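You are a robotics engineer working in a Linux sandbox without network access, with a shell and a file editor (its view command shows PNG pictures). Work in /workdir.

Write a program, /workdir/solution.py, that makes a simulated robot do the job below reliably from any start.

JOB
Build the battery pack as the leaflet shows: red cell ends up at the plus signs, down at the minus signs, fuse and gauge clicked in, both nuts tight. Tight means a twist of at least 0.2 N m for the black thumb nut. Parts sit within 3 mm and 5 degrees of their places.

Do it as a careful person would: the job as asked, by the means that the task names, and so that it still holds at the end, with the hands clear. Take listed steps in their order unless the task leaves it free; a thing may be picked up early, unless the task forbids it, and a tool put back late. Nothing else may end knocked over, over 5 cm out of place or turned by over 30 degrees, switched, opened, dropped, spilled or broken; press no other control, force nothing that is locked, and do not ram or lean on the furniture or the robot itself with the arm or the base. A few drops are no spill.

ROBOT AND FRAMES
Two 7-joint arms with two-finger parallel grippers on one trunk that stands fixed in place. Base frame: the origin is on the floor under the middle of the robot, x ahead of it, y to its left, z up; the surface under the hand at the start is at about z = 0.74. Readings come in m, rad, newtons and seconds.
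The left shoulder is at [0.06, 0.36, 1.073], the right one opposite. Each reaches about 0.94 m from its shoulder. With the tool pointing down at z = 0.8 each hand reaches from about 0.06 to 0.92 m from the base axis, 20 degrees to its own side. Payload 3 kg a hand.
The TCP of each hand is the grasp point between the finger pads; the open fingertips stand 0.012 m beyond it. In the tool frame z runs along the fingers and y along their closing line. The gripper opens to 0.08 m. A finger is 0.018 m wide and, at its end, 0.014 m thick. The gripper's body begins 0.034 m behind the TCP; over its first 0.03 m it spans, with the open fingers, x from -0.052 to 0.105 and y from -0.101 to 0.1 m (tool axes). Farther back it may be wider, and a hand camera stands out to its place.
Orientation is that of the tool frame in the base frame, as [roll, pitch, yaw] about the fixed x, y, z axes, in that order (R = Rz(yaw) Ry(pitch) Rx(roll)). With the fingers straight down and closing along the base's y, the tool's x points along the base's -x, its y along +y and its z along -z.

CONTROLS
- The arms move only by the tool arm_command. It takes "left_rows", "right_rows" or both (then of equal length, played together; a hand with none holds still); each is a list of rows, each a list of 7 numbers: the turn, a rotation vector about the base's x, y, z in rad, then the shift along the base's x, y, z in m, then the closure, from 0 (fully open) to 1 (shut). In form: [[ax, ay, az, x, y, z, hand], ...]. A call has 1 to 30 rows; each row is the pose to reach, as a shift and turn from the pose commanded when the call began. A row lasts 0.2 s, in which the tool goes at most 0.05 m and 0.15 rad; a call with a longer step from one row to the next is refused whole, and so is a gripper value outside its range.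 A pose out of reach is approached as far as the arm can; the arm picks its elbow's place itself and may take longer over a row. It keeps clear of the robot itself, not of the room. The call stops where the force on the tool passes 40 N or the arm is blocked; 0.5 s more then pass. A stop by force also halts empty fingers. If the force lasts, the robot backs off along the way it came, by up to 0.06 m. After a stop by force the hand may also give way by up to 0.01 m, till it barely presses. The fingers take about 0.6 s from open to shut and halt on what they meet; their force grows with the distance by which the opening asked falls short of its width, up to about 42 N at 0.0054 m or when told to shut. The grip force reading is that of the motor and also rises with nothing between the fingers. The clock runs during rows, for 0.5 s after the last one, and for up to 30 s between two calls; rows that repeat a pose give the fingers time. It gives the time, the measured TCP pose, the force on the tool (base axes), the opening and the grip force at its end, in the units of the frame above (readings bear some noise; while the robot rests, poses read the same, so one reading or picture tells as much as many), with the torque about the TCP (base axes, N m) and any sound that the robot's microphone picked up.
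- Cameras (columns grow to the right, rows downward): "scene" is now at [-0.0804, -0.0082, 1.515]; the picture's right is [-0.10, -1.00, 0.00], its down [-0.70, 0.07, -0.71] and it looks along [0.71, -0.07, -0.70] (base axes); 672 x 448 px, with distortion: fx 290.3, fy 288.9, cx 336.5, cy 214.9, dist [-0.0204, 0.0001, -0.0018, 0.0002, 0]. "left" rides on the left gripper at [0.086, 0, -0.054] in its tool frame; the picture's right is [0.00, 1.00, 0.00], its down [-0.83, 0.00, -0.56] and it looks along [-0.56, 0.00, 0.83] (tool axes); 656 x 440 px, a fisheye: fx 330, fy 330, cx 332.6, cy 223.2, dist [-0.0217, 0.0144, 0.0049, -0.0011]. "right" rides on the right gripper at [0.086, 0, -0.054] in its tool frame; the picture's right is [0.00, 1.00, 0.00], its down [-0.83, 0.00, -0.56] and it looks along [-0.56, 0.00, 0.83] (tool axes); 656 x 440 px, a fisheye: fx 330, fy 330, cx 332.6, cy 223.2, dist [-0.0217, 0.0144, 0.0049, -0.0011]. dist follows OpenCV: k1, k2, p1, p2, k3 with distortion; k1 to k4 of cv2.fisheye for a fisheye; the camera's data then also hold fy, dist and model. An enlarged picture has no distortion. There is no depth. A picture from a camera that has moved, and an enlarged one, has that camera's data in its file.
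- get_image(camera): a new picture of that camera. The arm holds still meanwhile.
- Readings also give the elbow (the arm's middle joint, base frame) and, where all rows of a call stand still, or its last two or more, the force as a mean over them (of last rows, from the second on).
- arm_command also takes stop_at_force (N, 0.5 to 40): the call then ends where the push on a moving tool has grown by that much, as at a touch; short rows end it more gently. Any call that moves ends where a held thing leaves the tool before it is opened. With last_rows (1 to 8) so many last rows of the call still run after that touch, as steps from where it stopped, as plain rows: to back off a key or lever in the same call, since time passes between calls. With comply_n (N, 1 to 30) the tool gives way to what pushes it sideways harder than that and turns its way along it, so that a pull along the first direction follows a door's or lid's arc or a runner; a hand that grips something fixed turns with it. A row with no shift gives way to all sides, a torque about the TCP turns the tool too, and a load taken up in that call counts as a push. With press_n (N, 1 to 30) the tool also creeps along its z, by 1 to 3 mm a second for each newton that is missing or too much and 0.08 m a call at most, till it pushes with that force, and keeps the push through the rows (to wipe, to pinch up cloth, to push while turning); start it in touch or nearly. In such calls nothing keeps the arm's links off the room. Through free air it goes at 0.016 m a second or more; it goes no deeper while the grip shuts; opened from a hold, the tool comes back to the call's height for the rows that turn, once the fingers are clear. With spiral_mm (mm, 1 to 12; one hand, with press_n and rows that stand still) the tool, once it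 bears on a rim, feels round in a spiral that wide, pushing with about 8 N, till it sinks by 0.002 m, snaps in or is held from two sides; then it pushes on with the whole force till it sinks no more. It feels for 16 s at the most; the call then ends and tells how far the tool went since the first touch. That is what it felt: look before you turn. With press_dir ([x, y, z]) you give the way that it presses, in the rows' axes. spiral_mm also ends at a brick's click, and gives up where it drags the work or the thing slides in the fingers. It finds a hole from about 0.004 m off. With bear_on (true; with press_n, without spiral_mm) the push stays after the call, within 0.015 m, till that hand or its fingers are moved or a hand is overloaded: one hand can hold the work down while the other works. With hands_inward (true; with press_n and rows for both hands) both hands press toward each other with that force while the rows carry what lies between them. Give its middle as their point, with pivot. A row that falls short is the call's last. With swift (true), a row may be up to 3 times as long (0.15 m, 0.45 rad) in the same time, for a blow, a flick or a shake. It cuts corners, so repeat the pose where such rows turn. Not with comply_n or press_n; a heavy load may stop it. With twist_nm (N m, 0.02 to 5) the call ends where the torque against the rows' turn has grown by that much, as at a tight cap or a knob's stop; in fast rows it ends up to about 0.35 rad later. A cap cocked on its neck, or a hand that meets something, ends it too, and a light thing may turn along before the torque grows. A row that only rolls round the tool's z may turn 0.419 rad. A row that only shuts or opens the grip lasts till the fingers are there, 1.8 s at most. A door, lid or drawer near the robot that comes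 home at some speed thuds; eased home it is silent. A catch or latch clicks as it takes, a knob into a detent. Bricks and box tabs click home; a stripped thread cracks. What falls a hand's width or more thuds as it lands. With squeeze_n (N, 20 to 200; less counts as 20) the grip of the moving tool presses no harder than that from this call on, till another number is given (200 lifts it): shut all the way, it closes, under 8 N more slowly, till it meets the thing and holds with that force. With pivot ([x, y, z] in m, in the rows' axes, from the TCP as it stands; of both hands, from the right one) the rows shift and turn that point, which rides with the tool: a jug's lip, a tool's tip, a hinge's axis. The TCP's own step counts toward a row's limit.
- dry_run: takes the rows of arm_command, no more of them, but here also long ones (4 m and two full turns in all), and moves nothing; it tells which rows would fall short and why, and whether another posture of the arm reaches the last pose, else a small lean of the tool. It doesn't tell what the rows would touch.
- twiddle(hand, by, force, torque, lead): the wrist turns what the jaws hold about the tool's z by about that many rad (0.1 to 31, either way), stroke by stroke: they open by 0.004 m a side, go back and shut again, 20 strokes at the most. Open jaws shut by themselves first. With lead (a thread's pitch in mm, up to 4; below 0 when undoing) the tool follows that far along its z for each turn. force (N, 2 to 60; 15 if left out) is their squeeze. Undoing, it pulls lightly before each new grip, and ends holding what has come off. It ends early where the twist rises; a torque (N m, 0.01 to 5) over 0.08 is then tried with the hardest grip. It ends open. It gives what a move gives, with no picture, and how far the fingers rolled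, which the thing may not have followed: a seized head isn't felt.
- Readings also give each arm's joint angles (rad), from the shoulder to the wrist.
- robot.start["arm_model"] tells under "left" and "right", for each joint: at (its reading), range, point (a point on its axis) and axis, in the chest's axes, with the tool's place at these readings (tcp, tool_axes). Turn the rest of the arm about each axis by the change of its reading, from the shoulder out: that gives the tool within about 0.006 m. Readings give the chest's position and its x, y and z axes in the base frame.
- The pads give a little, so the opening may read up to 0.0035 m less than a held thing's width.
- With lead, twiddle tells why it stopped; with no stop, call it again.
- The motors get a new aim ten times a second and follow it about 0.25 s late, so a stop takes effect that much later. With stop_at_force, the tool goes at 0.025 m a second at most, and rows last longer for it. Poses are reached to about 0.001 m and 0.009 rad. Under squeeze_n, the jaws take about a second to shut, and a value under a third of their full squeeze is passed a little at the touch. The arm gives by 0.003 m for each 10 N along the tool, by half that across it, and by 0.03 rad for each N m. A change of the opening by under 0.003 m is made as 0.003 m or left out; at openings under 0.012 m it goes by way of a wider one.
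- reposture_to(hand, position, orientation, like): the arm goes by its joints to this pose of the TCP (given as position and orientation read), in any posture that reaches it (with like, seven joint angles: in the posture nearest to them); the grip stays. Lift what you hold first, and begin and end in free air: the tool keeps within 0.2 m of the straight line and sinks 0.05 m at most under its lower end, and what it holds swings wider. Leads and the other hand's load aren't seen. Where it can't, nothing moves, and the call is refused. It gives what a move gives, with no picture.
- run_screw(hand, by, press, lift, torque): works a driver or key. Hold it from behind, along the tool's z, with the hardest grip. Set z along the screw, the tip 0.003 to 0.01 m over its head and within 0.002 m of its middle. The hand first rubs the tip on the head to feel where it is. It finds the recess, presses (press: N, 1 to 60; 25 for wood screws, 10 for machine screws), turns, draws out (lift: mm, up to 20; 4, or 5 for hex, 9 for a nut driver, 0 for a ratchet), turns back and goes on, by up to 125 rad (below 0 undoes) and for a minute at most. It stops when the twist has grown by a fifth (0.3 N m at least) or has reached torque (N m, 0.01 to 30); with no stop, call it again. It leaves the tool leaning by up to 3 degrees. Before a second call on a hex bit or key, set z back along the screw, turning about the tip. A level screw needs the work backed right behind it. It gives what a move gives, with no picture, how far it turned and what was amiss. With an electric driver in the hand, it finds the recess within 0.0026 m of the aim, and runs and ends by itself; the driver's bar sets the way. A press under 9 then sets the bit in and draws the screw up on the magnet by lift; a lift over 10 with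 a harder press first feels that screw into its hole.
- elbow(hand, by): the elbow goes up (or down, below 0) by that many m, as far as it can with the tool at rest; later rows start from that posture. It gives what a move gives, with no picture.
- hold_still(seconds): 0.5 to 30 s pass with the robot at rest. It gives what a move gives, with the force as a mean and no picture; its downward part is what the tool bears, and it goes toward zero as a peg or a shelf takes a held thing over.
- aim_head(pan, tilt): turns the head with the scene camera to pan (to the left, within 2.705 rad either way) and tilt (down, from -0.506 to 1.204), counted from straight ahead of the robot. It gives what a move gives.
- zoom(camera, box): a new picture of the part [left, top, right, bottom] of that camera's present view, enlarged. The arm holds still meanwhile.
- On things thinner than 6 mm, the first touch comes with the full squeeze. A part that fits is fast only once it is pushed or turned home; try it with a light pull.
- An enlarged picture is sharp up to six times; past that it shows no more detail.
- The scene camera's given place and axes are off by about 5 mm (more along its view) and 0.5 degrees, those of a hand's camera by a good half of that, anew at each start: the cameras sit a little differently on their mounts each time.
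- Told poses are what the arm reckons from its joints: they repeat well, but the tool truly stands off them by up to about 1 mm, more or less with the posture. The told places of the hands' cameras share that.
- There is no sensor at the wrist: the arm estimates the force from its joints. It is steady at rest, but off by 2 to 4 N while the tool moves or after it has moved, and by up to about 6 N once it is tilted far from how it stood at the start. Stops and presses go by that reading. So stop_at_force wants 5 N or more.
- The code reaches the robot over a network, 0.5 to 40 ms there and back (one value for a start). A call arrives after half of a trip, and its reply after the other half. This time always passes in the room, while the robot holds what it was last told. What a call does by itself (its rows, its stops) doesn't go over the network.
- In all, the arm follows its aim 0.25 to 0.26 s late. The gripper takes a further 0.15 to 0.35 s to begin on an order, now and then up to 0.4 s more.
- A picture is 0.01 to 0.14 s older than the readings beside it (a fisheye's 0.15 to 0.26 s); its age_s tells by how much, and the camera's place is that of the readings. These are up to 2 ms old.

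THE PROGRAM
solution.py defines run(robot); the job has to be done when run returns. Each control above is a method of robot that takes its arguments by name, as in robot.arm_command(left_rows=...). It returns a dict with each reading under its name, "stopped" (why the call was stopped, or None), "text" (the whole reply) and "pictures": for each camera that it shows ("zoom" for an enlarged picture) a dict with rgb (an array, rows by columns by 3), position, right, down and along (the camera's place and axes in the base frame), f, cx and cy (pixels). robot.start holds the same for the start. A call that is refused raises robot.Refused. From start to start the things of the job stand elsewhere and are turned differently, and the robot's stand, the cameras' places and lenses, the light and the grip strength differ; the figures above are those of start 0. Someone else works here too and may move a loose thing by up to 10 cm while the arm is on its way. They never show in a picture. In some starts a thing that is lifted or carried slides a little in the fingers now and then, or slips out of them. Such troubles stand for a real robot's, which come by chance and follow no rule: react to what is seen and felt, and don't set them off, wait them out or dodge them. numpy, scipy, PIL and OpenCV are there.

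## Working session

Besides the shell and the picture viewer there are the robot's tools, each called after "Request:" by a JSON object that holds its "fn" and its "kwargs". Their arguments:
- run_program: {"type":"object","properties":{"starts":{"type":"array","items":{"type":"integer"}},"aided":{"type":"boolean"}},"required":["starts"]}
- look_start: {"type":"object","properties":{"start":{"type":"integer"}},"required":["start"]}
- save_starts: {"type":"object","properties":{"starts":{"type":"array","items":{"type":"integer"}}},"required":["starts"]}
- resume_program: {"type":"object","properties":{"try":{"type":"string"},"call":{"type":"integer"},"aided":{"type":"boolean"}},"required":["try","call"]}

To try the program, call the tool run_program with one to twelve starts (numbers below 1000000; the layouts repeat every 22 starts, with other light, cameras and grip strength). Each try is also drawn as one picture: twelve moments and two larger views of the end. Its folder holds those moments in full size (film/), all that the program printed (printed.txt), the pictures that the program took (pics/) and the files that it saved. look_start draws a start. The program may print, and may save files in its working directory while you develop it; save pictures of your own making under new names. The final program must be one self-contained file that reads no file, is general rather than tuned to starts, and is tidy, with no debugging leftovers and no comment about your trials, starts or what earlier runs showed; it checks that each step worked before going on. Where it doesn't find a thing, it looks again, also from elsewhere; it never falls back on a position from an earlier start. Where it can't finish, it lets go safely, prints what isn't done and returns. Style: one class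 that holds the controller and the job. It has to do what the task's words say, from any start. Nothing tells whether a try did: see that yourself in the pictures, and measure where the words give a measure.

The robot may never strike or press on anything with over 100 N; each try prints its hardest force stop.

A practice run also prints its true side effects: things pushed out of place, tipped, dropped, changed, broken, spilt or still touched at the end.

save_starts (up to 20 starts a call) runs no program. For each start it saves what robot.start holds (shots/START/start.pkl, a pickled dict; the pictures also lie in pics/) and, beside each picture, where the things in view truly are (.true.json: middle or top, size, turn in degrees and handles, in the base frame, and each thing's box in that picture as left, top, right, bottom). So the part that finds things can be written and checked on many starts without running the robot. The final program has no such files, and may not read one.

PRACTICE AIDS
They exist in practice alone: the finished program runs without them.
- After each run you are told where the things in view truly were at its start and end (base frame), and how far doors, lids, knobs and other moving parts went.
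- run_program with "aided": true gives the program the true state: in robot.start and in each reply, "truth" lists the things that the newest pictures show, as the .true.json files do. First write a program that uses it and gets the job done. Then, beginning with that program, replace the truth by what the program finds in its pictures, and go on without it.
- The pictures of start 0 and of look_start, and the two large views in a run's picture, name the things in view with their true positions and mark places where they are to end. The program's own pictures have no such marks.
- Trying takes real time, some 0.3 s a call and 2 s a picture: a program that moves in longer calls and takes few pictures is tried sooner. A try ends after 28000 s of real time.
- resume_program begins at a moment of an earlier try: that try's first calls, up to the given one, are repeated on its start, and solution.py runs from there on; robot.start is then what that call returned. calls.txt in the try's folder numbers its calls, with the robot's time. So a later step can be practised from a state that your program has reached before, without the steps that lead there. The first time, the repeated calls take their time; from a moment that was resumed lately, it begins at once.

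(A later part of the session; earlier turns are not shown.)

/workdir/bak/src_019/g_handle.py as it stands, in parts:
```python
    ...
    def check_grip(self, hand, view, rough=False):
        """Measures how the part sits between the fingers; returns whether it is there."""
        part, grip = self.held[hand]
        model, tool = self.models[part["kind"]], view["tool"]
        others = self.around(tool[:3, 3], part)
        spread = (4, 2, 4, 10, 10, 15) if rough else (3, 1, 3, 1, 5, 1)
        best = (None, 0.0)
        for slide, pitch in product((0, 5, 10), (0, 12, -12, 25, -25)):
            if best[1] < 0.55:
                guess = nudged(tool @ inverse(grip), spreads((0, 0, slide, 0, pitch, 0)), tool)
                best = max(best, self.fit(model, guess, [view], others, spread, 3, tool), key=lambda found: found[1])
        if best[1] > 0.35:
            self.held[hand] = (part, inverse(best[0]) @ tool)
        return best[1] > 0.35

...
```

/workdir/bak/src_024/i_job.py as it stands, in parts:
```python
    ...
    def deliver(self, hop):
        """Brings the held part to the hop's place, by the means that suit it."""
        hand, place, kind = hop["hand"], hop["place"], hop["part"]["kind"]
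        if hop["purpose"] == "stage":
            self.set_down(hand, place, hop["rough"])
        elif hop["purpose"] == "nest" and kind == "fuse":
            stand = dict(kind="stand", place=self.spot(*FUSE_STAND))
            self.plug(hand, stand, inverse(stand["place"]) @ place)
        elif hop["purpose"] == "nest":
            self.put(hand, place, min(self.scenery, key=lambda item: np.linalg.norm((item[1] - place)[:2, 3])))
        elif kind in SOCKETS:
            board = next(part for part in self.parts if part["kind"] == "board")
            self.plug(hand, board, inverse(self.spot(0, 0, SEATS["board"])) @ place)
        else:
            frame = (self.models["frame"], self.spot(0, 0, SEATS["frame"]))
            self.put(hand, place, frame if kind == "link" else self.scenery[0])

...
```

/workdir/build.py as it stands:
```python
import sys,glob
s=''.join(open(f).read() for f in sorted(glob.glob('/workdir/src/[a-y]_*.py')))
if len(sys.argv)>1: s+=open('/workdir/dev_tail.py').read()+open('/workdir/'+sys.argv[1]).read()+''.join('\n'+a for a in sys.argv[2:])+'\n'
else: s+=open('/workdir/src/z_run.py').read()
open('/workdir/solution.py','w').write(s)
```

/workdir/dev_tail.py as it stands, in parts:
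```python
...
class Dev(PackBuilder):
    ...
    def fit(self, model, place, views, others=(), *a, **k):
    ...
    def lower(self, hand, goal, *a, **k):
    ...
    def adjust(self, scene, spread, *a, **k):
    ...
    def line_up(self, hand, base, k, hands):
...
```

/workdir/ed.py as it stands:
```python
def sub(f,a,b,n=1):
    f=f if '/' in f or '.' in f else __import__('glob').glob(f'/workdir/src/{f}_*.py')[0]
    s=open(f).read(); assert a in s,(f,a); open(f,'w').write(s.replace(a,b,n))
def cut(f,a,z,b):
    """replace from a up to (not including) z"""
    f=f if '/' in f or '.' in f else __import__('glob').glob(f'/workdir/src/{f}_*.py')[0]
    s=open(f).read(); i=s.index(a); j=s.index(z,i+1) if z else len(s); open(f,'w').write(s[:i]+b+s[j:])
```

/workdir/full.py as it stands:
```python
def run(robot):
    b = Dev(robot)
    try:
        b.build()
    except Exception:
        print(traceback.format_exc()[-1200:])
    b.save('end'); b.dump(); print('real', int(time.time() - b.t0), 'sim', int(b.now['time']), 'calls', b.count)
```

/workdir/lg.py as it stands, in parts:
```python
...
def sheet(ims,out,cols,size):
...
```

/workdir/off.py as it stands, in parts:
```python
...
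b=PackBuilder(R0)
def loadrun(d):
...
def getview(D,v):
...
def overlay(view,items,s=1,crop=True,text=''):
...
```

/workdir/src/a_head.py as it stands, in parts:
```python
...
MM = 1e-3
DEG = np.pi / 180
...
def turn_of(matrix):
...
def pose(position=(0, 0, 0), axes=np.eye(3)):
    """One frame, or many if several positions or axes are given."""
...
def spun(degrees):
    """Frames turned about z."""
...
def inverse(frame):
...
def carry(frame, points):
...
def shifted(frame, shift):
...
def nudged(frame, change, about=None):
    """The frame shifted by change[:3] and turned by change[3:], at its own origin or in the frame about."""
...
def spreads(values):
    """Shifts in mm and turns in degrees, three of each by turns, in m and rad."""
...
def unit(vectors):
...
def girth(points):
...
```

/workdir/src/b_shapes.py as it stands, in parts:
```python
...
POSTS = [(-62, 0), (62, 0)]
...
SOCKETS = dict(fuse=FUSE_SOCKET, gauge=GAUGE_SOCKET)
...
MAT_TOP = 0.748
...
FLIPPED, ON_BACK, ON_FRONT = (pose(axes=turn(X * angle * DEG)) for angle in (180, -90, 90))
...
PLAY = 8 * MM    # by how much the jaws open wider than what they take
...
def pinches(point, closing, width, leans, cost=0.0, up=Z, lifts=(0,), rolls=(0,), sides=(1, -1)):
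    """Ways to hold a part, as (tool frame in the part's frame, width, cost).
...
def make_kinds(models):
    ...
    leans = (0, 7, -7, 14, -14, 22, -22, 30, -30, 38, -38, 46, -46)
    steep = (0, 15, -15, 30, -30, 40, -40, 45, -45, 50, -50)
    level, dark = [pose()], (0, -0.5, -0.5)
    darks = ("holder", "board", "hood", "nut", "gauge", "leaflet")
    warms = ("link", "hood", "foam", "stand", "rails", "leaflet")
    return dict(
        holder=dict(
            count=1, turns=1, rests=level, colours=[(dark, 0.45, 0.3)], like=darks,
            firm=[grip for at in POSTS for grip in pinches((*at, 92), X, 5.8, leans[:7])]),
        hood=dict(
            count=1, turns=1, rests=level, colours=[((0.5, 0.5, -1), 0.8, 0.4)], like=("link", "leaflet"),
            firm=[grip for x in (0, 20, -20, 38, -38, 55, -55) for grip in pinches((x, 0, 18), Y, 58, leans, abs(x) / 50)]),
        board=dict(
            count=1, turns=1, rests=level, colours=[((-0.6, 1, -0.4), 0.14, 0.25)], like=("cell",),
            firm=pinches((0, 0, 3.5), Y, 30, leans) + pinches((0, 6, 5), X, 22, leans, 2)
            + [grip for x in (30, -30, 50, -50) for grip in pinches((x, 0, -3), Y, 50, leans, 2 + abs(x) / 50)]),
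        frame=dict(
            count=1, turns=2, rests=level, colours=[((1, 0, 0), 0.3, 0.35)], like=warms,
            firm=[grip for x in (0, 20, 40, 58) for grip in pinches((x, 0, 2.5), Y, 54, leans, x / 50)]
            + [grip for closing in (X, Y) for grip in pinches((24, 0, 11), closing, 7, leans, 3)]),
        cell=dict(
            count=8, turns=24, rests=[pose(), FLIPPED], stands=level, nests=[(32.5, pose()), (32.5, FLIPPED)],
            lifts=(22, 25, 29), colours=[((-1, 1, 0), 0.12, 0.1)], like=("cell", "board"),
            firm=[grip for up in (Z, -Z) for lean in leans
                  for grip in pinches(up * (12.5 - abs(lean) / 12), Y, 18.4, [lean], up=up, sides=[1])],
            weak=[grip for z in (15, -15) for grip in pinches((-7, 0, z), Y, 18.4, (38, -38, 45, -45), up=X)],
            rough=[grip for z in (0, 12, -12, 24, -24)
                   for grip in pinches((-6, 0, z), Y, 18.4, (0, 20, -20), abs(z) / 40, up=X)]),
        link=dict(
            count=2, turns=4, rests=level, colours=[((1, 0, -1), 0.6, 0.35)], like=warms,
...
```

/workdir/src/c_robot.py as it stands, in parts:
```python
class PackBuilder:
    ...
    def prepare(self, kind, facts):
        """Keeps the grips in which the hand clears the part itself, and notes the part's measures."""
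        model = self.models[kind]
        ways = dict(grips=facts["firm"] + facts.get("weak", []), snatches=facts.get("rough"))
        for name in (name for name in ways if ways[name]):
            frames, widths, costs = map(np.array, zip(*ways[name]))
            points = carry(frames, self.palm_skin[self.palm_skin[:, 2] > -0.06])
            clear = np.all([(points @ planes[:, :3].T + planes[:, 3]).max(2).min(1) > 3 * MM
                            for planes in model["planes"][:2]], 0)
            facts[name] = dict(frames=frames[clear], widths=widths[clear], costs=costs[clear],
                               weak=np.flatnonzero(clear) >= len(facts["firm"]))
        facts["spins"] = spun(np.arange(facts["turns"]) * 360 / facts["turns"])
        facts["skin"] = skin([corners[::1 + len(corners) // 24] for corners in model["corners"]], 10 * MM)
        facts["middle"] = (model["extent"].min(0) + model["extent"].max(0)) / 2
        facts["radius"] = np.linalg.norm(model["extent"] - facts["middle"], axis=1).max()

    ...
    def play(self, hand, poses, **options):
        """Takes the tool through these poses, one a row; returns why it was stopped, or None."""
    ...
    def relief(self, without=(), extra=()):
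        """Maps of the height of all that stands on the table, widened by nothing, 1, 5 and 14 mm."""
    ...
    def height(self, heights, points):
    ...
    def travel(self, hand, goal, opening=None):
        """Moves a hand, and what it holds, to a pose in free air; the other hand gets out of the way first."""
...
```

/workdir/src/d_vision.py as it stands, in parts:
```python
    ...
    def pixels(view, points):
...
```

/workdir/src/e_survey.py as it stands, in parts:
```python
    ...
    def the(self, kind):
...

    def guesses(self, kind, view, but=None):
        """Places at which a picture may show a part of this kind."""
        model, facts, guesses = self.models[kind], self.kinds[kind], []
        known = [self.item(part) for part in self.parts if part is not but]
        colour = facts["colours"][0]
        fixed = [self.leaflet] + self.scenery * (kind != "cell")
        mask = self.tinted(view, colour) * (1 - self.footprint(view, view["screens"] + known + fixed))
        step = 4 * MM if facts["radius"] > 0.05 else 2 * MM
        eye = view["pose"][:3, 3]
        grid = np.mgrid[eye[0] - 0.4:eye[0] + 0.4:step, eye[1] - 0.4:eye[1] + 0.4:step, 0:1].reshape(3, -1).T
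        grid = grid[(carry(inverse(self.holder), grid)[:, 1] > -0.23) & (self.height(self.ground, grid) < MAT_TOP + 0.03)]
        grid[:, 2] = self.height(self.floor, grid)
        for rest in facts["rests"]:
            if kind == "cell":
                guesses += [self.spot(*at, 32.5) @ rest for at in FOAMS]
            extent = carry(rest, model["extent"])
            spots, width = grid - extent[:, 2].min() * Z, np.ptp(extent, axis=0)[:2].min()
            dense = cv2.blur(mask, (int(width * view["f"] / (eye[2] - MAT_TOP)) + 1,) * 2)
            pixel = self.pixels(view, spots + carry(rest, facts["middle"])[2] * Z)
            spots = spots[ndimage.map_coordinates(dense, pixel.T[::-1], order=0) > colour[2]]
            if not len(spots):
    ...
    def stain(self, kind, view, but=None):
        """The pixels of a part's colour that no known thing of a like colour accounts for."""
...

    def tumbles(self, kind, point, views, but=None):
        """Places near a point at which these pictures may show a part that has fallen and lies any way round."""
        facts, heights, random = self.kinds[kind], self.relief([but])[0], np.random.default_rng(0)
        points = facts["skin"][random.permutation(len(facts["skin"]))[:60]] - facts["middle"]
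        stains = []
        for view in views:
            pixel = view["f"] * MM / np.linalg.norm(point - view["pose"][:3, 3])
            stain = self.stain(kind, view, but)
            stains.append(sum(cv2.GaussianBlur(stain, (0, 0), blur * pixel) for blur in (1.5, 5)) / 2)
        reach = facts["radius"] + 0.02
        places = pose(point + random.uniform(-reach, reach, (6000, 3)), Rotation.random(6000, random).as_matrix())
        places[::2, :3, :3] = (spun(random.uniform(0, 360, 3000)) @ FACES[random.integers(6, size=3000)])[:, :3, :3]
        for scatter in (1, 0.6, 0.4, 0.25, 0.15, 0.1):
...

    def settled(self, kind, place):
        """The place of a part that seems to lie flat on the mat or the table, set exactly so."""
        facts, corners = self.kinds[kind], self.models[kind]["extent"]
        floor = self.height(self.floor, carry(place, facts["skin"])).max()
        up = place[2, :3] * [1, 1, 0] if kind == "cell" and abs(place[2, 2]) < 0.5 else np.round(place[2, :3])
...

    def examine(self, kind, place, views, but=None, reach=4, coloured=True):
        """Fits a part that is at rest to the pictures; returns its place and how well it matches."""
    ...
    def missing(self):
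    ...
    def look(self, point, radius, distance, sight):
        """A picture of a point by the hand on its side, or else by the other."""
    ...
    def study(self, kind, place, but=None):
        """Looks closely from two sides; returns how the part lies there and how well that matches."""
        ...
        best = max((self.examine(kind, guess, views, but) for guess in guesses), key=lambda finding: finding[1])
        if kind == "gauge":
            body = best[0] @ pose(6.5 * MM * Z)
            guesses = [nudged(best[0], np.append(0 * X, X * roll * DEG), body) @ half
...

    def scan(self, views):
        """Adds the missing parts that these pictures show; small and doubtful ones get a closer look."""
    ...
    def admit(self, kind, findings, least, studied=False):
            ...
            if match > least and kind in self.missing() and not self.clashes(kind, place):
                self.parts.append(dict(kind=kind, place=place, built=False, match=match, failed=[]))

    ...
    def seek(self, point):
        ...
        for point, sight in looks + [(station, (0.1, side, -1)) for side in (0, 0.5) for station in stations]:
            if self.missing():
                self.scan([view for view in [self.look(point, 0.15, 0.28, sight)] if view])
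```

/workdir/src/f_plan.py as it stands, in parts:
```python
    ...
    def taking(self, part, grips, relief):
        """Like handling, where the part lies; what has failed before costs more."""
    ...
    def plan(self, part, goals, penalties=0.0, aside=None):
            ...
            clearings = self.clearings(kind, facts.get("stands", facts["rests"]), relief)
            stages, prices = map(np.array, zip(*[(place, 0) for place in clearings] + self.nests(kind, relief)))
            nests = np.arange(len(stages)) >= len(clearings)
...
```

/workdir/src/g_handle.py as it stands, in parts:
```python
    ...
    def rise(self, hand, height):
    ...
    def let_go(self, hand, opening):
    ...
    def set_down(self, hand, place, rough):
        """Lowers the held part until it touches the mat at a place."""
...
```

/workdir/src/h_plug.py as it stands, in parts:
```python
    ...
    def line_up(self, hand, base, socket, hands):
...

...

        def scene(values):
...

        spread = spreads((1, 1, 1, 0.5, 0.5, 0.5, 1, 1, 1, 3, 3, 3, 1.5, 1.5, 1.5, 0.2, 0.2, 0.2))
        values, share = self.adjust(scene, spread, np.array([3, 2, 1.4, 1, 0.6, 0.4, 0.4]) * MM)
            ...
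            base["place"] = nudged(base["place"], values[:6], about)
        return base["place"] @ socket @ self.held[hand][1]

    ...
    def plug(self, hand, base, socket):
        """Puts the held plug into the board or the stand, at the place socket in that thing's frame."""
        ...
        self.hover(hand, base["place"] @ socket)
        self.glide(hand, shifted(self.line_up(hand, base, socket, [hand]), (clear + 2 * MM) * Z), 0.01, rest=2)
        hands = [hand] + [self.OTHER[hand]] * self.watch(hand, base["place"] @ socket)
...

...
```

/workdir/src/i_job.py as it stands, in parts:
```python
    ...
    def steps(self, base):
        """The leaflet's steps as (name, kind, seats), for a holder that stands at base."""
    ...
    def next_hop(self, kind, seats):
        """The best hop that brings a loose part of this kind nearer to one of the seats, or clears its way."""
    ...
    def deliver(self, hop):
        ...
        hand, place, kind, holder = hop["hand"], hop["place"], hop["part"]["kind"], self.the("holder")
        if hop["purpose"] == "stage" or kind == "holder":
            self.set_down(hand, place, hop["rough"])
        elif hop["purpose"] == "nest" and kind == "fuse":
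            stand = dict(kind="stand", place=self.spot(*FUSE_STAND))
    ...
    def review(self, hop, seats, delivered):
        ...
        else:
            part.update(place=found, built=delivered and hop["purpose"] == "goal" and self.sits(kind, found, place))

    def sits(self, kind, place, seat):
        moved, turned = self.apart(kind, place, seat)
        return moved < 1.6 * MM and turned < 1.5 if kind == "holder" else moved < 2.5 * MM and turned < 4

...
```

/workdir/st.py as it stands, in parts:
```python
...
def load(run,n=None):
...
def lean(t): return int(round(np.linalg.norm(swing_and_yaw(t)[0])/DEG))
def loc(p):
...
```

```bash
cd /workdir && cp -r src bak/src_037 && grep -n -A32 "def touch" bak/src_034/*.py | cut -d- -f3- | cut -c1-170; grep -n "holder" runs/035_start1/log.txt | grep -v fit | head -20; sed -n '/^\[263 /,/^\[30[0-9] /p' runs/035_start3/log.txt | cut -c1-260 | head -40
```

```text
bak/src_034/g_handle.py:105:    def touch(self, point, hands):
        """Sets the shut fingertips on a point from above; returns the hand and how far above the point they are."""
        yaw, pitch = (grid.ravel() for grid in np.meshgrid(np.arange(-180, 180, 15) * DEG, np.arange(-32, 33, 4) * DEG))
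        tools = pose(axes=turn(np.outer(yaw, Z)) @ turn(np.outer(pitch, Y)) @ DOWN)
        tips = carry(tools, np.array([[-6.5, 0, 12], [6.5, 0, 12]]) * MM)
        tools = shifted(tools, point - np.where((abs(pitch) < 0.05)[:, None], tips.mean(1), tips[
            np.arange(len(tips)), tips[..., 2].argmin(1)]))
        cost = self.crowding(self.relief(), shifted(tools, 3 * MM * Z), np.zeros(len(tools))) + (pitch / 0.3) ** 2
        costs = np.array([cost + self.strain(hand, tools) for hand in hands])
        side, best = np.unravel_index(costs.argmin(), costs.shape)
        if not np.isfinite(costs.min()):
            raise RuntimeError("no finger reaches there")
        self.travel(hands[side], shifted(tools[best], 0.02 * Z), 0.0)
        return hands[side], self.lower(hands[side], shifted(tools[best], -8 * MM * Z), 1.5 * MM, 5) - 8 * MM

    def let_go(self, hand, opening):
        if self.held[hand]:
            part, grip = self.held[hand]
            part["place"], self.held[hand] = self.tool(hand) @ inverse(grip), None
        self.set_jaws(hand, opening)

    def set_down(self, hand, place, rough):
        """Lowers the held part until it touches the mat at a place."""
        view, height = self.hover(hand, place, rough=rough)
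        tool = shifted(view["tool"], -height * Z) if rough else place @ self.held[hand][1]
        self.glide(hand, shifted(tool, height * Z), 0.02, rest=1)
        self.lower(hand, shifted(tool, -4 * MM * Z), 1.5 * MM, 5)

    def park(self, hand):
        """Sets the held part down on a free spot of the mat, as it hangs in the fingers, and lets go."""
        part, grip = self.held[hand]
        relief, hanging = self.relief([part]), inverse(self.holder) @ self.tool(hand) @ inverse(grip)
        rests = spun(np.arange(0, 360, 360 / min(12, self.kinds[part["kind"]]["turns"]))) @ pose(axes=hanging[:3, :3])
5:[49 109s] HOP holder left stage  cost 3.02 lean 0 0 from [0. 0. 0.] tilt 0.0 yaw -0.0 real 246
10:[58 132s]   grip holder v 58 best 0.84 n 1 moved [-0.6 -0.1  0.6] [-0.2 -0.1  0.1]
27:[77 164s] HOP holder left goal  cost 0.01 lean 0 0 from [ -79.8 -109.3   -0.4] tilt 0.1 yaw -59.9 real 306
32:[86 185s]   grip holder v 86 best 0.82 n 1 moved [ 0.5 -0.2  0.8] [-0.2  0.2  0.1]
40:[98 204s] HOP holder right goal  cost 0.02 lean 2 0 from [-2.  -0.6  1.6] tilt 1.7 yaw 0.2 real 338
45:[106 214s]   grip holder v 106 best 0.80 n 1 moved [ 0.2 -0.1  0.6] [ 0.2 -0.1 -0.2]
52:[115 227s] HOP holder left goal  cost 0.02 lean 0 0 from [0.7 1.1 3.2] tilt 0.1 yaw -0.1 real 360
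57:[124 243s]   grip holder v 124 best 0.82 n 1 moved [-0.3 -0.6 -0.1] [-0.   0.1 -0.3]
65:[136 263s] HOP holder right goal  cost 0.03 lean 4 0 from [-1.   0.9  1.4] tilt 3.5 yaw 0.1 real 388
70:[144 273s]   grip holder v 144 best 0.81 n 1 moved [-0.1 -0.4  0.1] [0.2 0.2 0.2]
77:[153 286s] HOP holder left goal  cost 0.02 lean 2 0 from [0.5 0.3 1.3] tilt 1.6 yaw 0.5 real 411
82:[162 301s]   grip holder v 162 best 0.83 n 1 moved [-0.8 -0.4  1. ] [-0.   0.1 -0.1]
90:[174 321s] HOP holder left goal  cost 0.05 lean 3 7 from [ 0.4 -1.4  0.6] tilt 4.0 yaw -0.3 real 440
96:[184 338s]   grip holder v 184 best 0.86 n 1 moved [-0.1 -0.6  0.6] [-0.   0.1 -0.1]
[263 497s]   locate v 263 0.96 [-100.3 -140.9    2.4] tilt 89.9 yaw 178.5 off 1.01
[263 497s]   ended [-100.3 -140.9    2.4] tilt 89.9 yaw 178.5 
[263 497s] STATE 263 
[263 497s] HOP fuse left nest  cost 6.65 lean 30 54 from [-100.3 -140.9    2.4] tilt 89.9 yaw 178.5 real 595
[265 505s]   elbow left 1.46 [ 0.9  0.6 -0.3  2.1 -1.4  0.1  2. ] tool moved 0.74
[267 506s]     fit fuse v 267 0.73 moved [ 0.8 -0.1 -0.1] [-0.   0.   0.2]
[269 510s]   lower  short 0.35 xy [0.3 0. ] F [2.1 0.3 2.2]
[270 511s]   lower  short 2.65 xy [ 0.  -0.9] F [1.4 1.9 5.9]
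[272 513s]   jaws 0.00 -> 17.50
[275 521s]   grip fuse v 275 best 0.93 n 1 moved [-2.9  0.1  2.4] [-0.   5.7  0.1]
[276 521s]   line_up 0.88 tip [-0.1  0.5  3. ] [5.8 0.4 0.1] values [-0.5 -0.3 -0.2 -0.  -0.  -0.1 -0.1  0.1 -0.2  0.4 -0.   0.   0.   0.   0.   0.   0.   0. ]
[282 529s]   line_up 0.72 tip [ 0.3 -1.3  0.1] [-0.4 -0.   0. ] values [ 0.2  0.3  0.1 -0.1 -0.   0.1 -0.1 -0.1 -2.1 -0.   0.4 -0.  -0.4 -1.4  0.2  0.   0.1 -0. ]
[285 531s]   line_up 0.73 tip [ 0.  -0.8  0.7] [ 0.4 -0.5  0. ] values [-0.  -0.1  0.1 -0.   0.  -0.1  0.1 -0.   0.8 -0.3 -0.2  0.  -0.2 -1.5  0.4  0.1 -0.1  0. ]
[295 540s]   fed 6.7:-0(-0.2,-0.1|0,3) 5.6:1(-0.1,-0.1|-1,4) 4.6:0(-0.2,0.1|-2,5) 3.6:2(-0.1,-0.2|-1,3) 2.6:1(-0.2,-0.1|1,3) 2.8:1(-0.1,-0.1|0,3) 1.5:1(-0.2,-0.2|-2,3) 0.9:2(0.5,0.2|0,5) 0.1:2(0.5,0.2|-0,4)
[295 540s]   feed -> True
[296 542s]   jaws 26.60 -> 26.50
[300 549s]   locate v 300 0.30 [165.  -38.3   9.4] tilt 0.5 yaw 0.0 off 2.02
```

```bash
cd /workdir && export OMP_NUM_THREADS=1 && (python q1.py 0 1 2 3 4 5 > /tmp/a.txt 2>&1 & python q1.py 6 7 8 9 10 > /tmp/b.txt 2>&1; wait; cat /tmp/a.txt /tmp/b.txt)
```

```text
0 21 s |2s| fraL14/14(0.1) linL30/30(1.6) linL31/31~>s(5.1) linR0/0(0.2) boaR19/22(1.7) fusL46/38>n(7.4) fusR14/14(0.2) gauR0/0>s(7.5) gauL45/45>n(4.4) gauL14/14(0.1) hooR7/7(0.8) nutR0/0(0.0) nutR22/22(0.9)
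1 25 s holL0/0>s(3.0) linR30/30>s(4.1) |8s| holL0/0(0.0) fraL14/14(0.1) linR0/0(0.1) linL0/0(0.2) boaR14/14(1.1) fusR22/22~>s(11.8) fusL50/37>n(6.5) fusR14/14(0.2) gauR15/15~>s(8.8) gauL45/45>n(4.4) gauL14/14(0.1) hooR14/14(0.1) nutR0/0(0.0) nutR22/22(0.9)
2 15 s |3s| fraL23/22(3.9) linL0/0(0.0) linL0/0(0.0) boaR0/0(0.0) fusR30/30~>s(10.8) fusR50/37>n(6.4) fusR0/0(0.0) gauR50/40>n(7.6) gauR7/7(0.0) hooR1/0(0.0) nutR0/0(0.0) nutR7/7(0.1)
3 16 s |3s| fraL7/7(0.0) linL0/0(0.0) linL0/0(0.0) boaR12/7(0.2) fusL22/22~>s(10.5) fusL50/37>n(6.5) fusR0/0(0.0) gauR0/0>s(7.8) gauL45/45>n(4.8) gauL0/0(0.0) hooR0/0(0.0) nutR0/0(0.0) nutR0/0(0.0)
4 22 s holR7/7>s(3.1) linR37/37~>s(6.0) |9s| holR7/7(0.0) celL0/0>s(3.1) celL30/30(3.4) celL0/0>n(3.5) fraL22/22>s(6.9) fraR14/14(0.6) linR14/14(1.0) linR30/30(1.4) boaR19/22(0.5) fusR0/0>s(10.3) fusR46/38>n(7.3) fusR14/14(0.5) gauR45/45>n(4.7) gauR0/0(0.5) hooR30/30>s(5.2) hooR14/14(1.8) nutR7/7(0.1) nutR30/30(1.7)
5 16 s linR7/7>s(4.3) |4s| fraL14/14>s(3.4) fraR7/7(0.0) linR0/0(0.0) linR0/0(0.0) boaR6/0(0.1) fusR22/22~>s(11.1) fusR50/37>n(7.1) fusR0/0(0.0) gauR0/0>s(8.4) gauR45/45>n(4.8) gauR14/14(0.4) hooR0/0(0.0) nutR0/0(0.0) nutR14/14(0.3)
6 14 s |3s| fraL22/22(4.5) linR0/0(0.0) linR0/0(0.5) boaR12/7(0.2) fusR15/15>s(10.3) fusR46/38>n(7.1) fusR0/0(0.0) gauR15/15>s(8.0) gauL45/45>n(4.8) gauR0/0(0.0) hooR0/0(0.0) nutR0/0(0.0) nutR0/0(0.0)
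7 14 s |3s| fraL7/7(0.0) linR7/7(0.1) linR0/0(0.5) boaR0/0(2.0) fusR15/15>s(12.4) fusR50/34>n(9.1) fusR0/0(0.0) gauR45/45>n(4.9) gauR0/0(0.0) hooR0/0(0.0) nutR0/0(0.0) nutR0/0(0.0)
8 17 s |3s| fraL7/7(0.0) linL0/0(0.0) linL0/0(0.0) boaR11/7(0.3) fusR22/22~>s(11.5) fusL50/37>n(6.7) fusR0/0(0.0) gauR15/15>s(9.6) gauL45/45>n(4.3) gauL0/0(0.0) hooR0/0(0.0) nutR0/0(0.0) nutR22/22(1.3)
9 20 s |3s| fraL7/7(0.1) linL0/0(0.0) linL14/14(0.6) boaR0/0(0.0) fusR22/22~>s(11.0) fusR50/37>n(6.4) fusR0/0(0.0) gauR15/15~>s(8.2) gauL45/45>n(4.9) gauL0/0(0.0) hooR14/14(0.4) nutR0/0(0.0) nutR0/0(0.1)
10 14 s |3s| fraL7/7(0.0) linL0/0(0.0) linR30/30(1.8) boaL14/14(0.1) fusR15/15>s(12.4) fusL50/37>n(8.0) fusR22/22(1.5) gauR15/15>s(9.1) gauL45/45>n(4.8) gauL0/0(0.0) hooR14/14>s(3.5) hooL7/7(0.0) nutR7/7(0.1) nutR0/0>s(3.0) nutL0/0(0.0)
```

```bash
cd /workdir && export OMP_NUM_THREADS=1 && cat > q7.py <<'E'
exec(open('st.py').read())
import re
def cases(run):
    D=loadrun(run);F=D['fits'];out=[]
    for i,f in enumerate(F[:-3]):
        if f['start'] is f['place'] and f['kind'] in('stand','board') and F[i+2]['start'] is F[i+2]['place'] and F[i+2]['view'][0]==f['view'][0]+1: out.append(F[i:i+4])
    return D,out
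for run in sys.argv[1:]:
    D,C=cases(run);load(run)
    for c in C:
        r=[]
        for f in c:
            v=getview(D,f['view'][0]);o=[(b.models[m],p) for m,p in f['others']]+(getview(D,c[0]['view'][0])['screens'] if f is not c[0] and f is not c[1] else [])
            r.append(b.fit(b.models[f['kind']],f['place'],[v],o,(.05,)*6,.4)[1])
        print(run,c[0]['view'],c[0]['kind'],c[1]['kind'],round(c[0]['share'],2),np.round(r,2))
E
python q7.py 035_start3 035_start5 035_start6 023_start8 2>&1 | tail -40
```

```text
035_start3 [281] stand fuse 0.72 [1.   0.87 0.99 0.3 ]
035_start3 [284] stand fuse 0.73 [1.   0.91 0.99 0.28]
023_start8 [310] stand fuse 0.76 [0.45 0.76 0.98 0.8 ]
023_start8 [313] stand fuse 0.87 [0.77 0.89 0.97 0.78]
023_start8 [342] board fuse 0.68 [0.87 0.59 0.74 0.22]
023_start8 [345] board fuse 0.69 [0.9  0.71 0.76 0.18]
023_start8 [369] board fuse 0.28 [0.33 0.67 0.13 0.26]
023_start8 [372] board fuse 0.68 [0.65 0.75 0.75 0.34]
```

```bash
cd /workdir && export OMP_NUM_THREADS=1 && python - <<'E'
from ed import *
cut('h','        spread = spreads((1, 1, 1, 0.5, 0.5, 0.5, 1, 1, 1, 3','        return base["place"] @ socket @','''        spread = spreads((1, 1, 1, 0.5, 0.5, 0.5, 1.5, 1.5, 1.5, 3, 3, 3, 1.5, 1.5, 1.5, 0.2, 0.2, 0.2))
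        sight, best = unit(plug[:3, 3] - views[0]["pose"][:3, 3]), (0.0, np.zeros(18))
        for slide in (0, 3, -3, 6, -6)[:1 + 4 * (len(views) > 1)]:
            if best[0] < 0.75:
                values, share = self.adjust(scene, spread, np.array([3, 2, 1.4, 1, 0.6, 0.4, 0.4]) * MM,
                                            np.pad(slide * MM * sight, (6, 9)))
                shares = [self.fit(model, place, [view], others, [0.05] * 6, 0.4)[1]
                          for _, place, view, others in scene(values)[1::2]]
                best = max(best, (np.mean(shares) * (share > 0.4) - 0.02 * abs(slide), values), key=lambda fit: fit[0])
        self.held[hand] = (part, inverse(nudged(plug, best[1][6:12])) @ tool)
        base["place"] = nudged(base["place"], best[1][:6], about)
''')
E
cat > q7.py <<'E'
exec(open('st.py').read())
def cases(run):
    D=loadrun(run);F=D['fits'];out=[]
    for i,f in enumerate(F[:-3]):
        if f['start'] is f['place'] and f['kind'] in('stand','board') and F[i+2]['start'] is F[i+2]['place'] and F[i+2]['view'][0]==f['view'][0]+1: out.append(F[i:i+4])
    return D,out
fit0=b.fit;ims=[]
def fit(*a,**k):
    r=fit0(*a,**k);log.append(round(r[1],2));return r
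b.fit=fit
for run in sys.argv[1:]:
    D,C=cases(run);load(run)
    for c in C:
        V=[getview(D,c[k]['view'][0]) for k in (0,2)];hand=V[0]['hand'];log=[]
        b.snap=lambda h,*a:V[h!=hand];b.tool=lambda h:V[0]['tool']
        b.held[hand]=(dict(kind=c[1]['kind']),inverse(c[1]['place'])@V[0]['tool']);base=dict(kind=c[0]['kind'],place=c[0]['place'])
        sock=pose() if base['kind']=='stand' else pose(np.append(SOCKETS[c[1]['kind']],10.6)*MM);t=time.time()
        b.line_up(hand,base,sock,[hand,b.OTHER[hand]]);p=V[0]['tool']@inverse(b.held[hand][1])
        print(run,c[0]['view'],c[0]['kind'],c[1]['kind'],log,(p-c[1]['place'])[:3,3]*1e3,turn_of(p@inverse(c[1]['place']))/DEG,round(time.time()-t,1))
        ims+=[overlay(v,[(c[1]['kind'],p)],2,text=str(v['number'])) for v in V]
sheet(ims[:8],'v/a.png',4,300)
E
python q7.py 035_start3 023_start8 020_start8 2>&1 | tail -40
```

```text
035_start3 [281] stand fuse [np.float64(0.87), np.float64(0.3), np.float64(0.79), np.float64(0.17), np.float64(0.91), np.float64(0.45), np.float64(0.58), np.float64(0.29), np.float64(0.91), np.float64(0.45)] [0.25 0.08 3.88] [-1.18 -0.42  0.14] 0.6
035_start3 [284] stand fuse [np.float64(0.91), np.float64(0.28), np.float64(0.78), np.float64(0.3), np.float64(0.78), np.float64(0.54), np.float64(0.58), np.float64(0.33), np.float64(0.78), np.float64(0.54)] [0.36 0.15 4.42] [-0.75 -1.12  0.36] 0.6
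Traceback (most recent call last):
  File "/workdir/q7.py", line 18, in <module>
    b.line_up(hand,base,sock,[hand,b.OTHER[hand]]);p=V[0]['tool']@inverse(b.held[hand][1])
    ~~~~~~~~~^^^^^^^^^^^^^^^^^^^^^^^^^^^^^^^^^^^^^
  File "<string>", line 1446, in line_up
  File "<string>", line 770, in adjust
  File "<string>", line 1439, in scene
  File "<string>", line 862, in the
RuntimeError: the holder is lost
```

View /workdir/v/a.png

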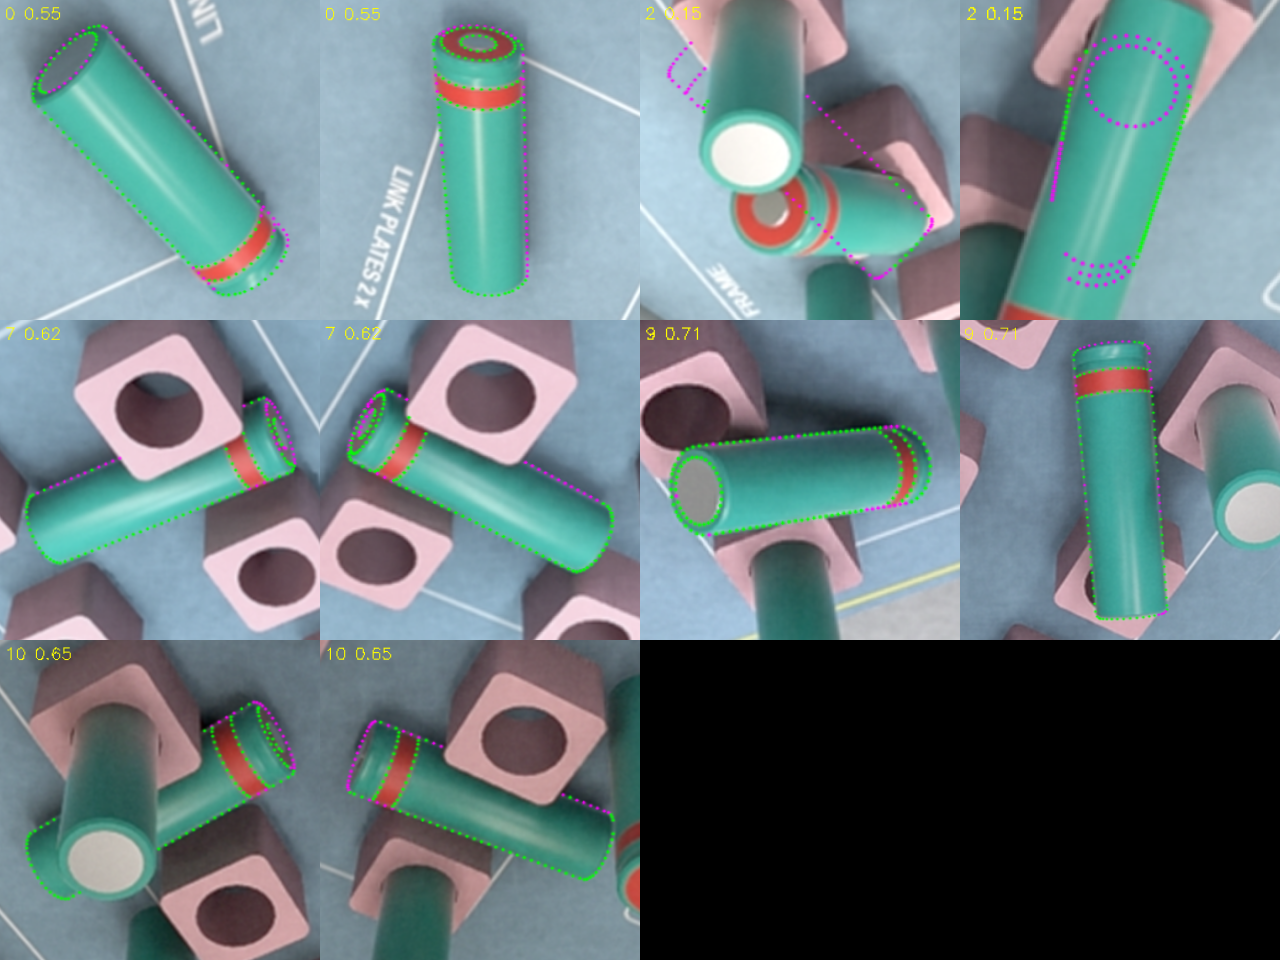

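```bash
cd /workdir && export OMP_NUM_THREADS=1 && sed -i 's/log.append(round(r\[1\],2))/log.append(float(round(r[1],2)))/; s/D,C=cases(run);load(run)/D,C=cases(run);load(run);b.parts.append(dict(kind="holder",place=b.holder))/; s/sheet(ims\[:8\],.v\/a.png.,4,300)/sheet(ims[:4],"v\/a.png",4,380)/' q7.py && python q7.py 035_start3 023_start8 2>&1 | tail -40
```

```text
035_start3 [281] stand fuse [0.87, 0.3, 0.79, 0.17, 0.91, 0.45, 0.58, 0.29, 0.91, 0.45] [0.25 0.08 3.88] [-1.18 -0.42  0.14] 0.6
035_start3 [284] stand fuse [0.91, 0.28, 0.78, 0.3, 0.78, 0.54, 0.58, 0.33, 0.78, 0.54] [0.36 0.15 4.42] [-0.75 -1.12  0.36] 0.5
023_start8 [310] stand fuse [0.79, 0.79] [0.54 0.01 0.12] [ 0.17 -0.06 -0.16] 0.1
023_start8 [313] stand fuse [0.91, 0.79] [-0.01 -0.02 -0.01] [ 0.24  0.05 -0.15] 0.1
023_start8 [342] board fuse [0.65, 0.26, 0.57, 0.21, 0.82, 0.78, 0.49, 0.24, 0.82, 0.78] [ 0.09 -3.34  3.  ] [2.79 0.63 0.56] 0.7
023_start8 [345] board fuse [0.83, 0.24, 0.75, 0.21, 0.83, 0.82] [-0.01 -2.8   2.24] [1.79 0.38 0.8 ] 0.4
023_start8 [369] board fuse [0.94, 0.67] [-0.05 -1.29  1.52] [1.73 0.13 0.69] 0.1
023_start8 [372] board fuse [0.89, 0.8] [-0.1  -2.6   1.48] [-1.65  0.5   1.16] 0.1
```

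View /workdir/v/a.png

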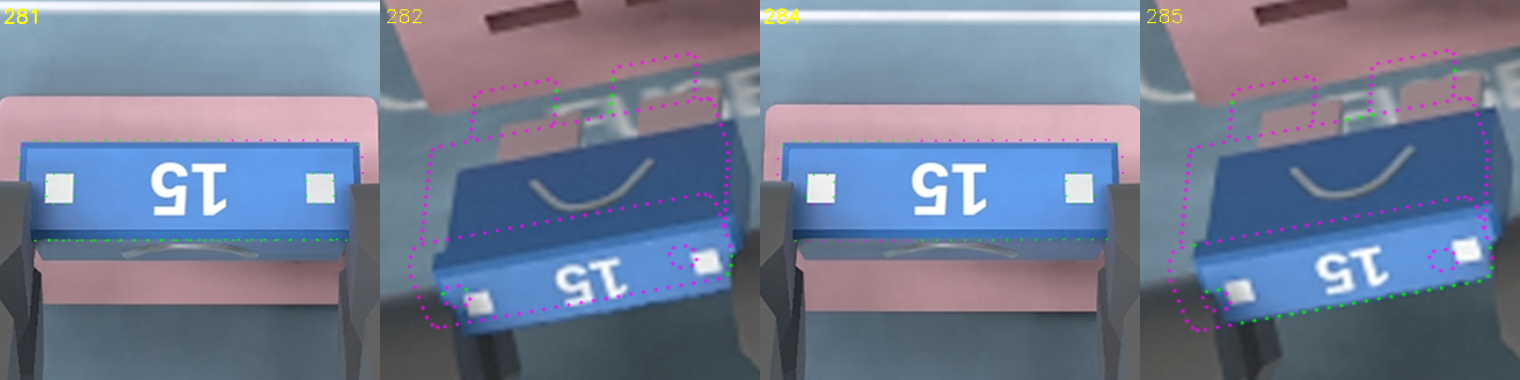

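```bash
cd /workdir && export OMP_NUM_THREADS=1 && python - <<'E'
from ed import *
cut('h','        for slide in (0, 3, -3, 6, -6)[','        self.held[hand] = (part, inverse(nudged(plug, best','''        for pitch, slide in product((0, 10, -10), (0, 3, -3, 6, -6)) if len(views) > 1 else [(0, 0)]:
            if best[0] < 0.75:
                guess = nudged(shifted(plug, slide * MM * sight), pitch * DEG * np.append(0 * Y, Y), tool)
                start = np.pad(np.append((guess - plug)[:3, 3], turn_of(guess @ inverse(plug))), 6)
                values, share = self.adjust(scene, spread, np.array([3, 2, 1.4, 1, 0.6, 0.4, 0.4]) * MM, start)
                shares = [self.fit(model, place, [view], others, [0.05] * 6, 0.4)[1]
                          for _, place, view, others in scene(values)[1::2]]
                best = max(best, (np.mean(shares) * (share > 0.4) - 10 * np.linalg.norm(values[6:9]), values),
                           key=lambda fit: fit[0])
''')
s=open('q7.py').read()
s=s.replace("log.append(float(round(r[1],2)));return r","log.append(float(round(r[1],2)));P.append(r[0]);return r").replace("log=[]","log=[];P=[]")
s=s.replace("ims+=[overlay(v,[(c[1]['kind'],p)],2,text=str(v['number'])) for v in V]","k=2*np.argmin([np.abs(q-p).max() for q in P[::2]]);ims+=[overlay(v,[(c[1]['kind'],q)],2,text=str(v['number'])) for v,q in zip(V,P[k:k+2])]")
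open('q7.py','w').write(s)
E
python q7.py 035_start3 023_start8 2>&1 | tail -40
```

```text
035_start3 [281] stand fuse [0.87, 0.3, 0.79, 0.17, 0.91, 0.45, 0.58, 0.29, 0.91, 0.45, 0.87, 0.3, 0.69, 0.31, 0.87, 0.3, 0.11, 0.36, 0.91, 0.45, 0.84, 0.38, 0.84, 0.38, 0.81, 0.2, 0.46, 0.29, 0.79, 0.69] [-1.03  0.28  4.12] [-0.38  5.67 -0.1 ] 1.7
035_start3 [284] stand fuse [0.91, 0.28, 0.78, 0.3, 0.78, 0.54, 0.58, 0.33, 0.78, 0.54, 0.91, 0.28, 0.78, 0.3, 0.91, 0.28, 0.11, 0.29, 0.78, 0.54, 0.82, 0.3, 0.82, 0.33, 0.78, 0.67, 0.64, 0.22, 0.78, 0.67] [-1.14  0.29  3.63] [-0.13  5.93 -0.05] 1.7
023_start8 [310] stand fuse [0.79, 0.79] [0.54 0.01 0.12] [ 0.17 -0.06 -0.16] 0.1
023_start8 [313] stand fuse [0.91, 0.79] [-0.01 -0.02 -0.01] [ 0.24  0.05 -0.15] 0.1
023_start8 [342] board fuse [0.65, 0.26, 0.57, 0.21, 0.82, 0.78] [ 0.09 -3.34  3.  ] [2.79 0.63 0.56] 0.5
023_start8 [345] board fuse [0.83, 0.24, 0.75, 0.21, 0.83, 0.82] [-0.01 -2.8   2.24] [1.79 0.38 0.8 ] 0.5
023_start8 [369] board fuse [0.94, 0.67] [-0.05 -1.29  1.52] [1.73 0.13 0.69] 0.2
023_start8 [372] board fuse [0.89, 0.8] [-0.1  -2.6   1.48] [-1.65  0.5   1.16] 0.2
```

View /workdir/v/a.png

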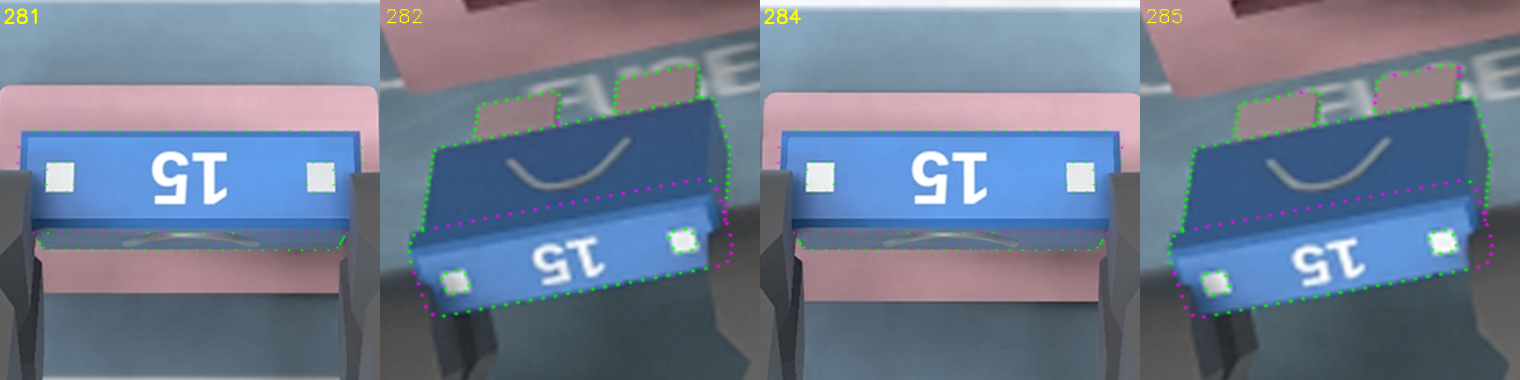

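```bash
cd /workdir && export OMP_NUM_THREADS=1 && python - <<'E'
from ed import *
# holder rub-in
sub('b','''            firm=[grip for at in POSTS for grip in pinches((*at, 92), X, 5.8, leans[:7])]),''',
'''            firm=[grip for at in POSTS for grip in pinches((*at, 92), X, 5.8, leans[:7])],
            touch=[grip for closing in spun(np.arange(-40, 41, 10))[:, :3, 1]
                   for grip in pinches((0, 0, 42), closing, 0, leans[:7])]),''')
sub('c','''snatches=facts.get("rough"))''','''snatches=facts.get("rough"), touches=facts.get("touch"))''')
sub('g','''    def park(self, hand):''','''    def rub_in(self, hand, holder):
        """Presses on the holder with shut fingertips and circles, so that it drops between its corner stops."""
        cost, tools = (values[list(self.SIDES).index(hand), 0]
                       for values in self.taking(holder, self.kinds["holder"]["touches"], self.relief()))
        if not np.isfinite(cost.min()):
            raise RuntimeError(f"the {hand} hand can't press on the holder")
        self.travel(hand, shifted(tools[cost.argmin()], 0.02 * Z), 0.0)
        self.lower(hand, shifted(tools[cost.argmin()], -0.01 * Z), 1.5 * MM, 5)
        radii = np.interp(np.arange(30), (0, 12, 20, 29), (1, 3, 3, 0)) * MM
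        self.play(hand, shifted(self.aim[hand], radii[:, None] * spun(np.arange(30) * 45)[:, :3, 0]),
                  press_n=7, press_dir=[0, 0, -1])
        self.rise(hand, 0.01)

    def park(self, hand):''')
sub('i','''        if hop["purpose"] == "stage" or kind == "holder":
            self.set_down(hand, place, hop["rough"])
''','''        if hop["purpose"] == "stage":
            self.set_down(hand, place, hop["rough"])
        elif kind == "holder":
            self.set_down(hand, place, False)
            self.let_go(hand, hop["width"] + PLAY)
            self.rub_in(hand, holder)
''')
sub('i','turned < 1.5 if kind','turned < 0.7 if kind')
# settled
sub('e','floor = self.height(self.floor, carry(place, facts["skin"])).max()','floor = self.height(self.ground, carry(place, facts["skin"])).max()')
sub('e','''                self.parts.append(dict(kind=kind, place=place, built=False, match=match, failed=[]))''',
'''                self.parts.append(dict(kind=kind, place=self.settled(kind, place), built=False, failed=[]))''')
sub('i','''            part.update(place=found, built=delivered and hop["purpose"] == "goal" and self.sits(kind, found, place))''',
'''            part["built"] = delivered and hop["purpose"] == "goal" and self.sits(kind, found, place)
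            part["place"] = found if hop["purpose"] == "goal" and delivered else self.settled(kind, found)''')
# tumbles
sub('e','''        if kind == "gauge":
            body''','''        if best[1] < 0.55:
            fallen = [self.examine(kind, guess, views, but, 6) for guess in self.tumbles(kind, middle, views, but)]
            best = max([best] + [(where, 0.9 * match) for where, match in fallen], key=lambda finding: finding[1])
        if kind == "gauge":
            body''')
sub('e','''    def tumbles(self''','''    def blot(self, kind, view):
        """The place over which a picture shows most of a part's stain; None if there is too little."""
        facts, spots = self.kinds[kind], self.field(view, 3 * MM) + 0.01 * Z
        width = girth(self.models[kind]["extent"] / MM) * view["f"] / (view["pose"][2, 3] - MAT_TOP)
        dense = cv2.blur(self.stain(kind, view), (int(width) + 1,) * 2)
        shares = ndimage.map_coordinates(dense, self.pixels(view, spots).T[::-1], order=0)
        return pose(spots[shares.argmax()] - facts["middle"]) if shares.max(initial=0) > 0.4 else None

    def tumbles(self''')
cut('e','''        eye = view["pose"][:3, 3]
        grid = np.mgrid''','''        for rest in facts["rests"]:''','''        eye, grid = view["pose"][:3, 3], self.field(view, step)
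''')
sub('e','''    def guesses(self''','''    def field(self, view, step):
        """A grid of points on the mat and the table below a camera."""
        eye = view["pose"][:3, 3]
        grid = np.mgrid[eye[0] - 0.4:eye[0] + 0.4:step, eye[1] - 0.4:eye[1] + 0.4:step, 0:1].reshape(3, -1).T
        grid[:, 2] = self.height(self.floor, grid)
        return grid[(carry(inverse(self.holder), grid)[:, 1] > -0.23) & (self.height(self.ground, grid) < MAT_TOP + 0.03)]

    def guesses(self''')
cut('e','''            if self.missing():
                self.scan([view for view in [self.look(''',None,'''            view = self.missing() and self.look(point, 0.15, 0.28, sight)
            if view:
                self.scan([view])
                for kind in self.missing():
                    place = self.blot(kind, view)
                    if place is not None:
                        self.admit(kind, [self.study(kind, place)], 0.45, studied=True)
''')
sub('b','stands=level, nests=[(32.5','stands=level + list(spun(np.arange(0, 360, 45)) @ ON_BACK),\n            nests=[(32.5')
sub('h','(clear + 2 * MM)','(clear + 4 * MM)')
E
grep -n "cell=dict" -A12 src/b_shapes.py
```

```text
154:        cell=dict(
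155-            count=8, turns=24, rests=[pose(), FLIPPED], stands=level + list(spun(np.arange(0, 360, 45)) @ ON_BACK),
156-            nests=[(32.5, pose()), (32.5, FLIPPED)],
157-            lifts=(22, 25, 29), colours=[((-1, 1, 0), 0.12, 0.1)], like=("cell", "board"),
158-            firm=[grip for up in (Z, -Z) for lean in leans
159-                  for grip in pinches(up * (12.5 - abs(lean) / 12), Y, 18.4, [lean], up=up, sides=[1])],
160-            weak=[grip for z in (15, -15) for grip in pinches((-7, 0, z), Y, 18.4, (38, -38, 45, -45), up=X)],
161-            rough=[grip for z in (0, 12, -12, 24, -24)
162-                   for grip in pinches((-6, 0, z), Y, 18.4, (0, 20, -20), abs(z) / 40, up=X)]),
163-        link=dict(
164-            count=2, turns=4, rests=level, colours=[((1, 0, -1), 0.6, 0.35)], like=warms,
165-            firm=pinches((0, 0, 2.7), Y, 18, leans, lifts=(0, 2), sides=[1]),
166-            rough=snatches(models["link"]["corners"][1] / MM, Z, 2.5, range(-48, 49, 6), (0, 8, -8),
```

```bash
cd /workdir && export OMP_NUM_THREADS=1 && python - <<'E'
from ed import *
sub('f','[(place, 0) for place in clearings]','[(place, kind == "cell") for place in clearings]')
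E
cat > /tmp/t.py <<'E'
exec(open('st.py').read())
for s in (1,4):
    load(f'035_start{s}',0);h=b.the('holder');c,t=b.taking(h,b.kinds['holder']['touches'],b.relief())
    for k in (0,1): print(s,k,c[k].min(),lean(t[k,0,c[k].argmin()]))
import re
for s in (5,6,8,1):
    load(f'035_start{s}');f=b.the('fuse');print(s,loc(f['place']),'->',loc(b.settled('fuse',f['place'])));f['place']=b.settled('fuse',f['place']);f['failed']=[]
    _,kind,seats=b.steps(b.the('holder')['place'])[6];h=b.next_hop(kind,seats);print(h and (h['purpose'],h['cost'],h['rough'],lean(h['take'])))
E
python /tmp/t.py; python build.py full.py
```

```text
1 0 0.024144503495568414 7
1 1 0.02412101079228553 7
4 0 inf 0
4 1 0.2613674549631827 7
5 [-100.5 -130.5    1.7] tilt 89.0 yaw -30.0 -> [-100.5 -130.5    2.7] tilt 90.0 yaw -30.0
('stage', np.float64(9.769502144321356), np.False_, 15)
6 [  80.2 -129.9    1.9] tilt 89.8 yaw 60.0 -> [  80.2 -129.9    2.7] tilt 89.9 yaw 60.0
('nest', np.float64(8.38577810153312), np.False_, 50)
8 [ 70.5 -90.1   1.9] tilt 88.4 yaw -120.5 -> [ 70.5 -90.1   2.7] tilt 90.0 yaw -120.5
('nest', np.float64(6.713655277128253), np.False_, 50)
1 [127.8  81.    1.7] tilt 89.7 yaw -63.3 -> [127.8  81.    2.7] tilt 90.0 yaw -63.3
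('stage', np.float64(11.92197277054387), np.True_, 22)
```

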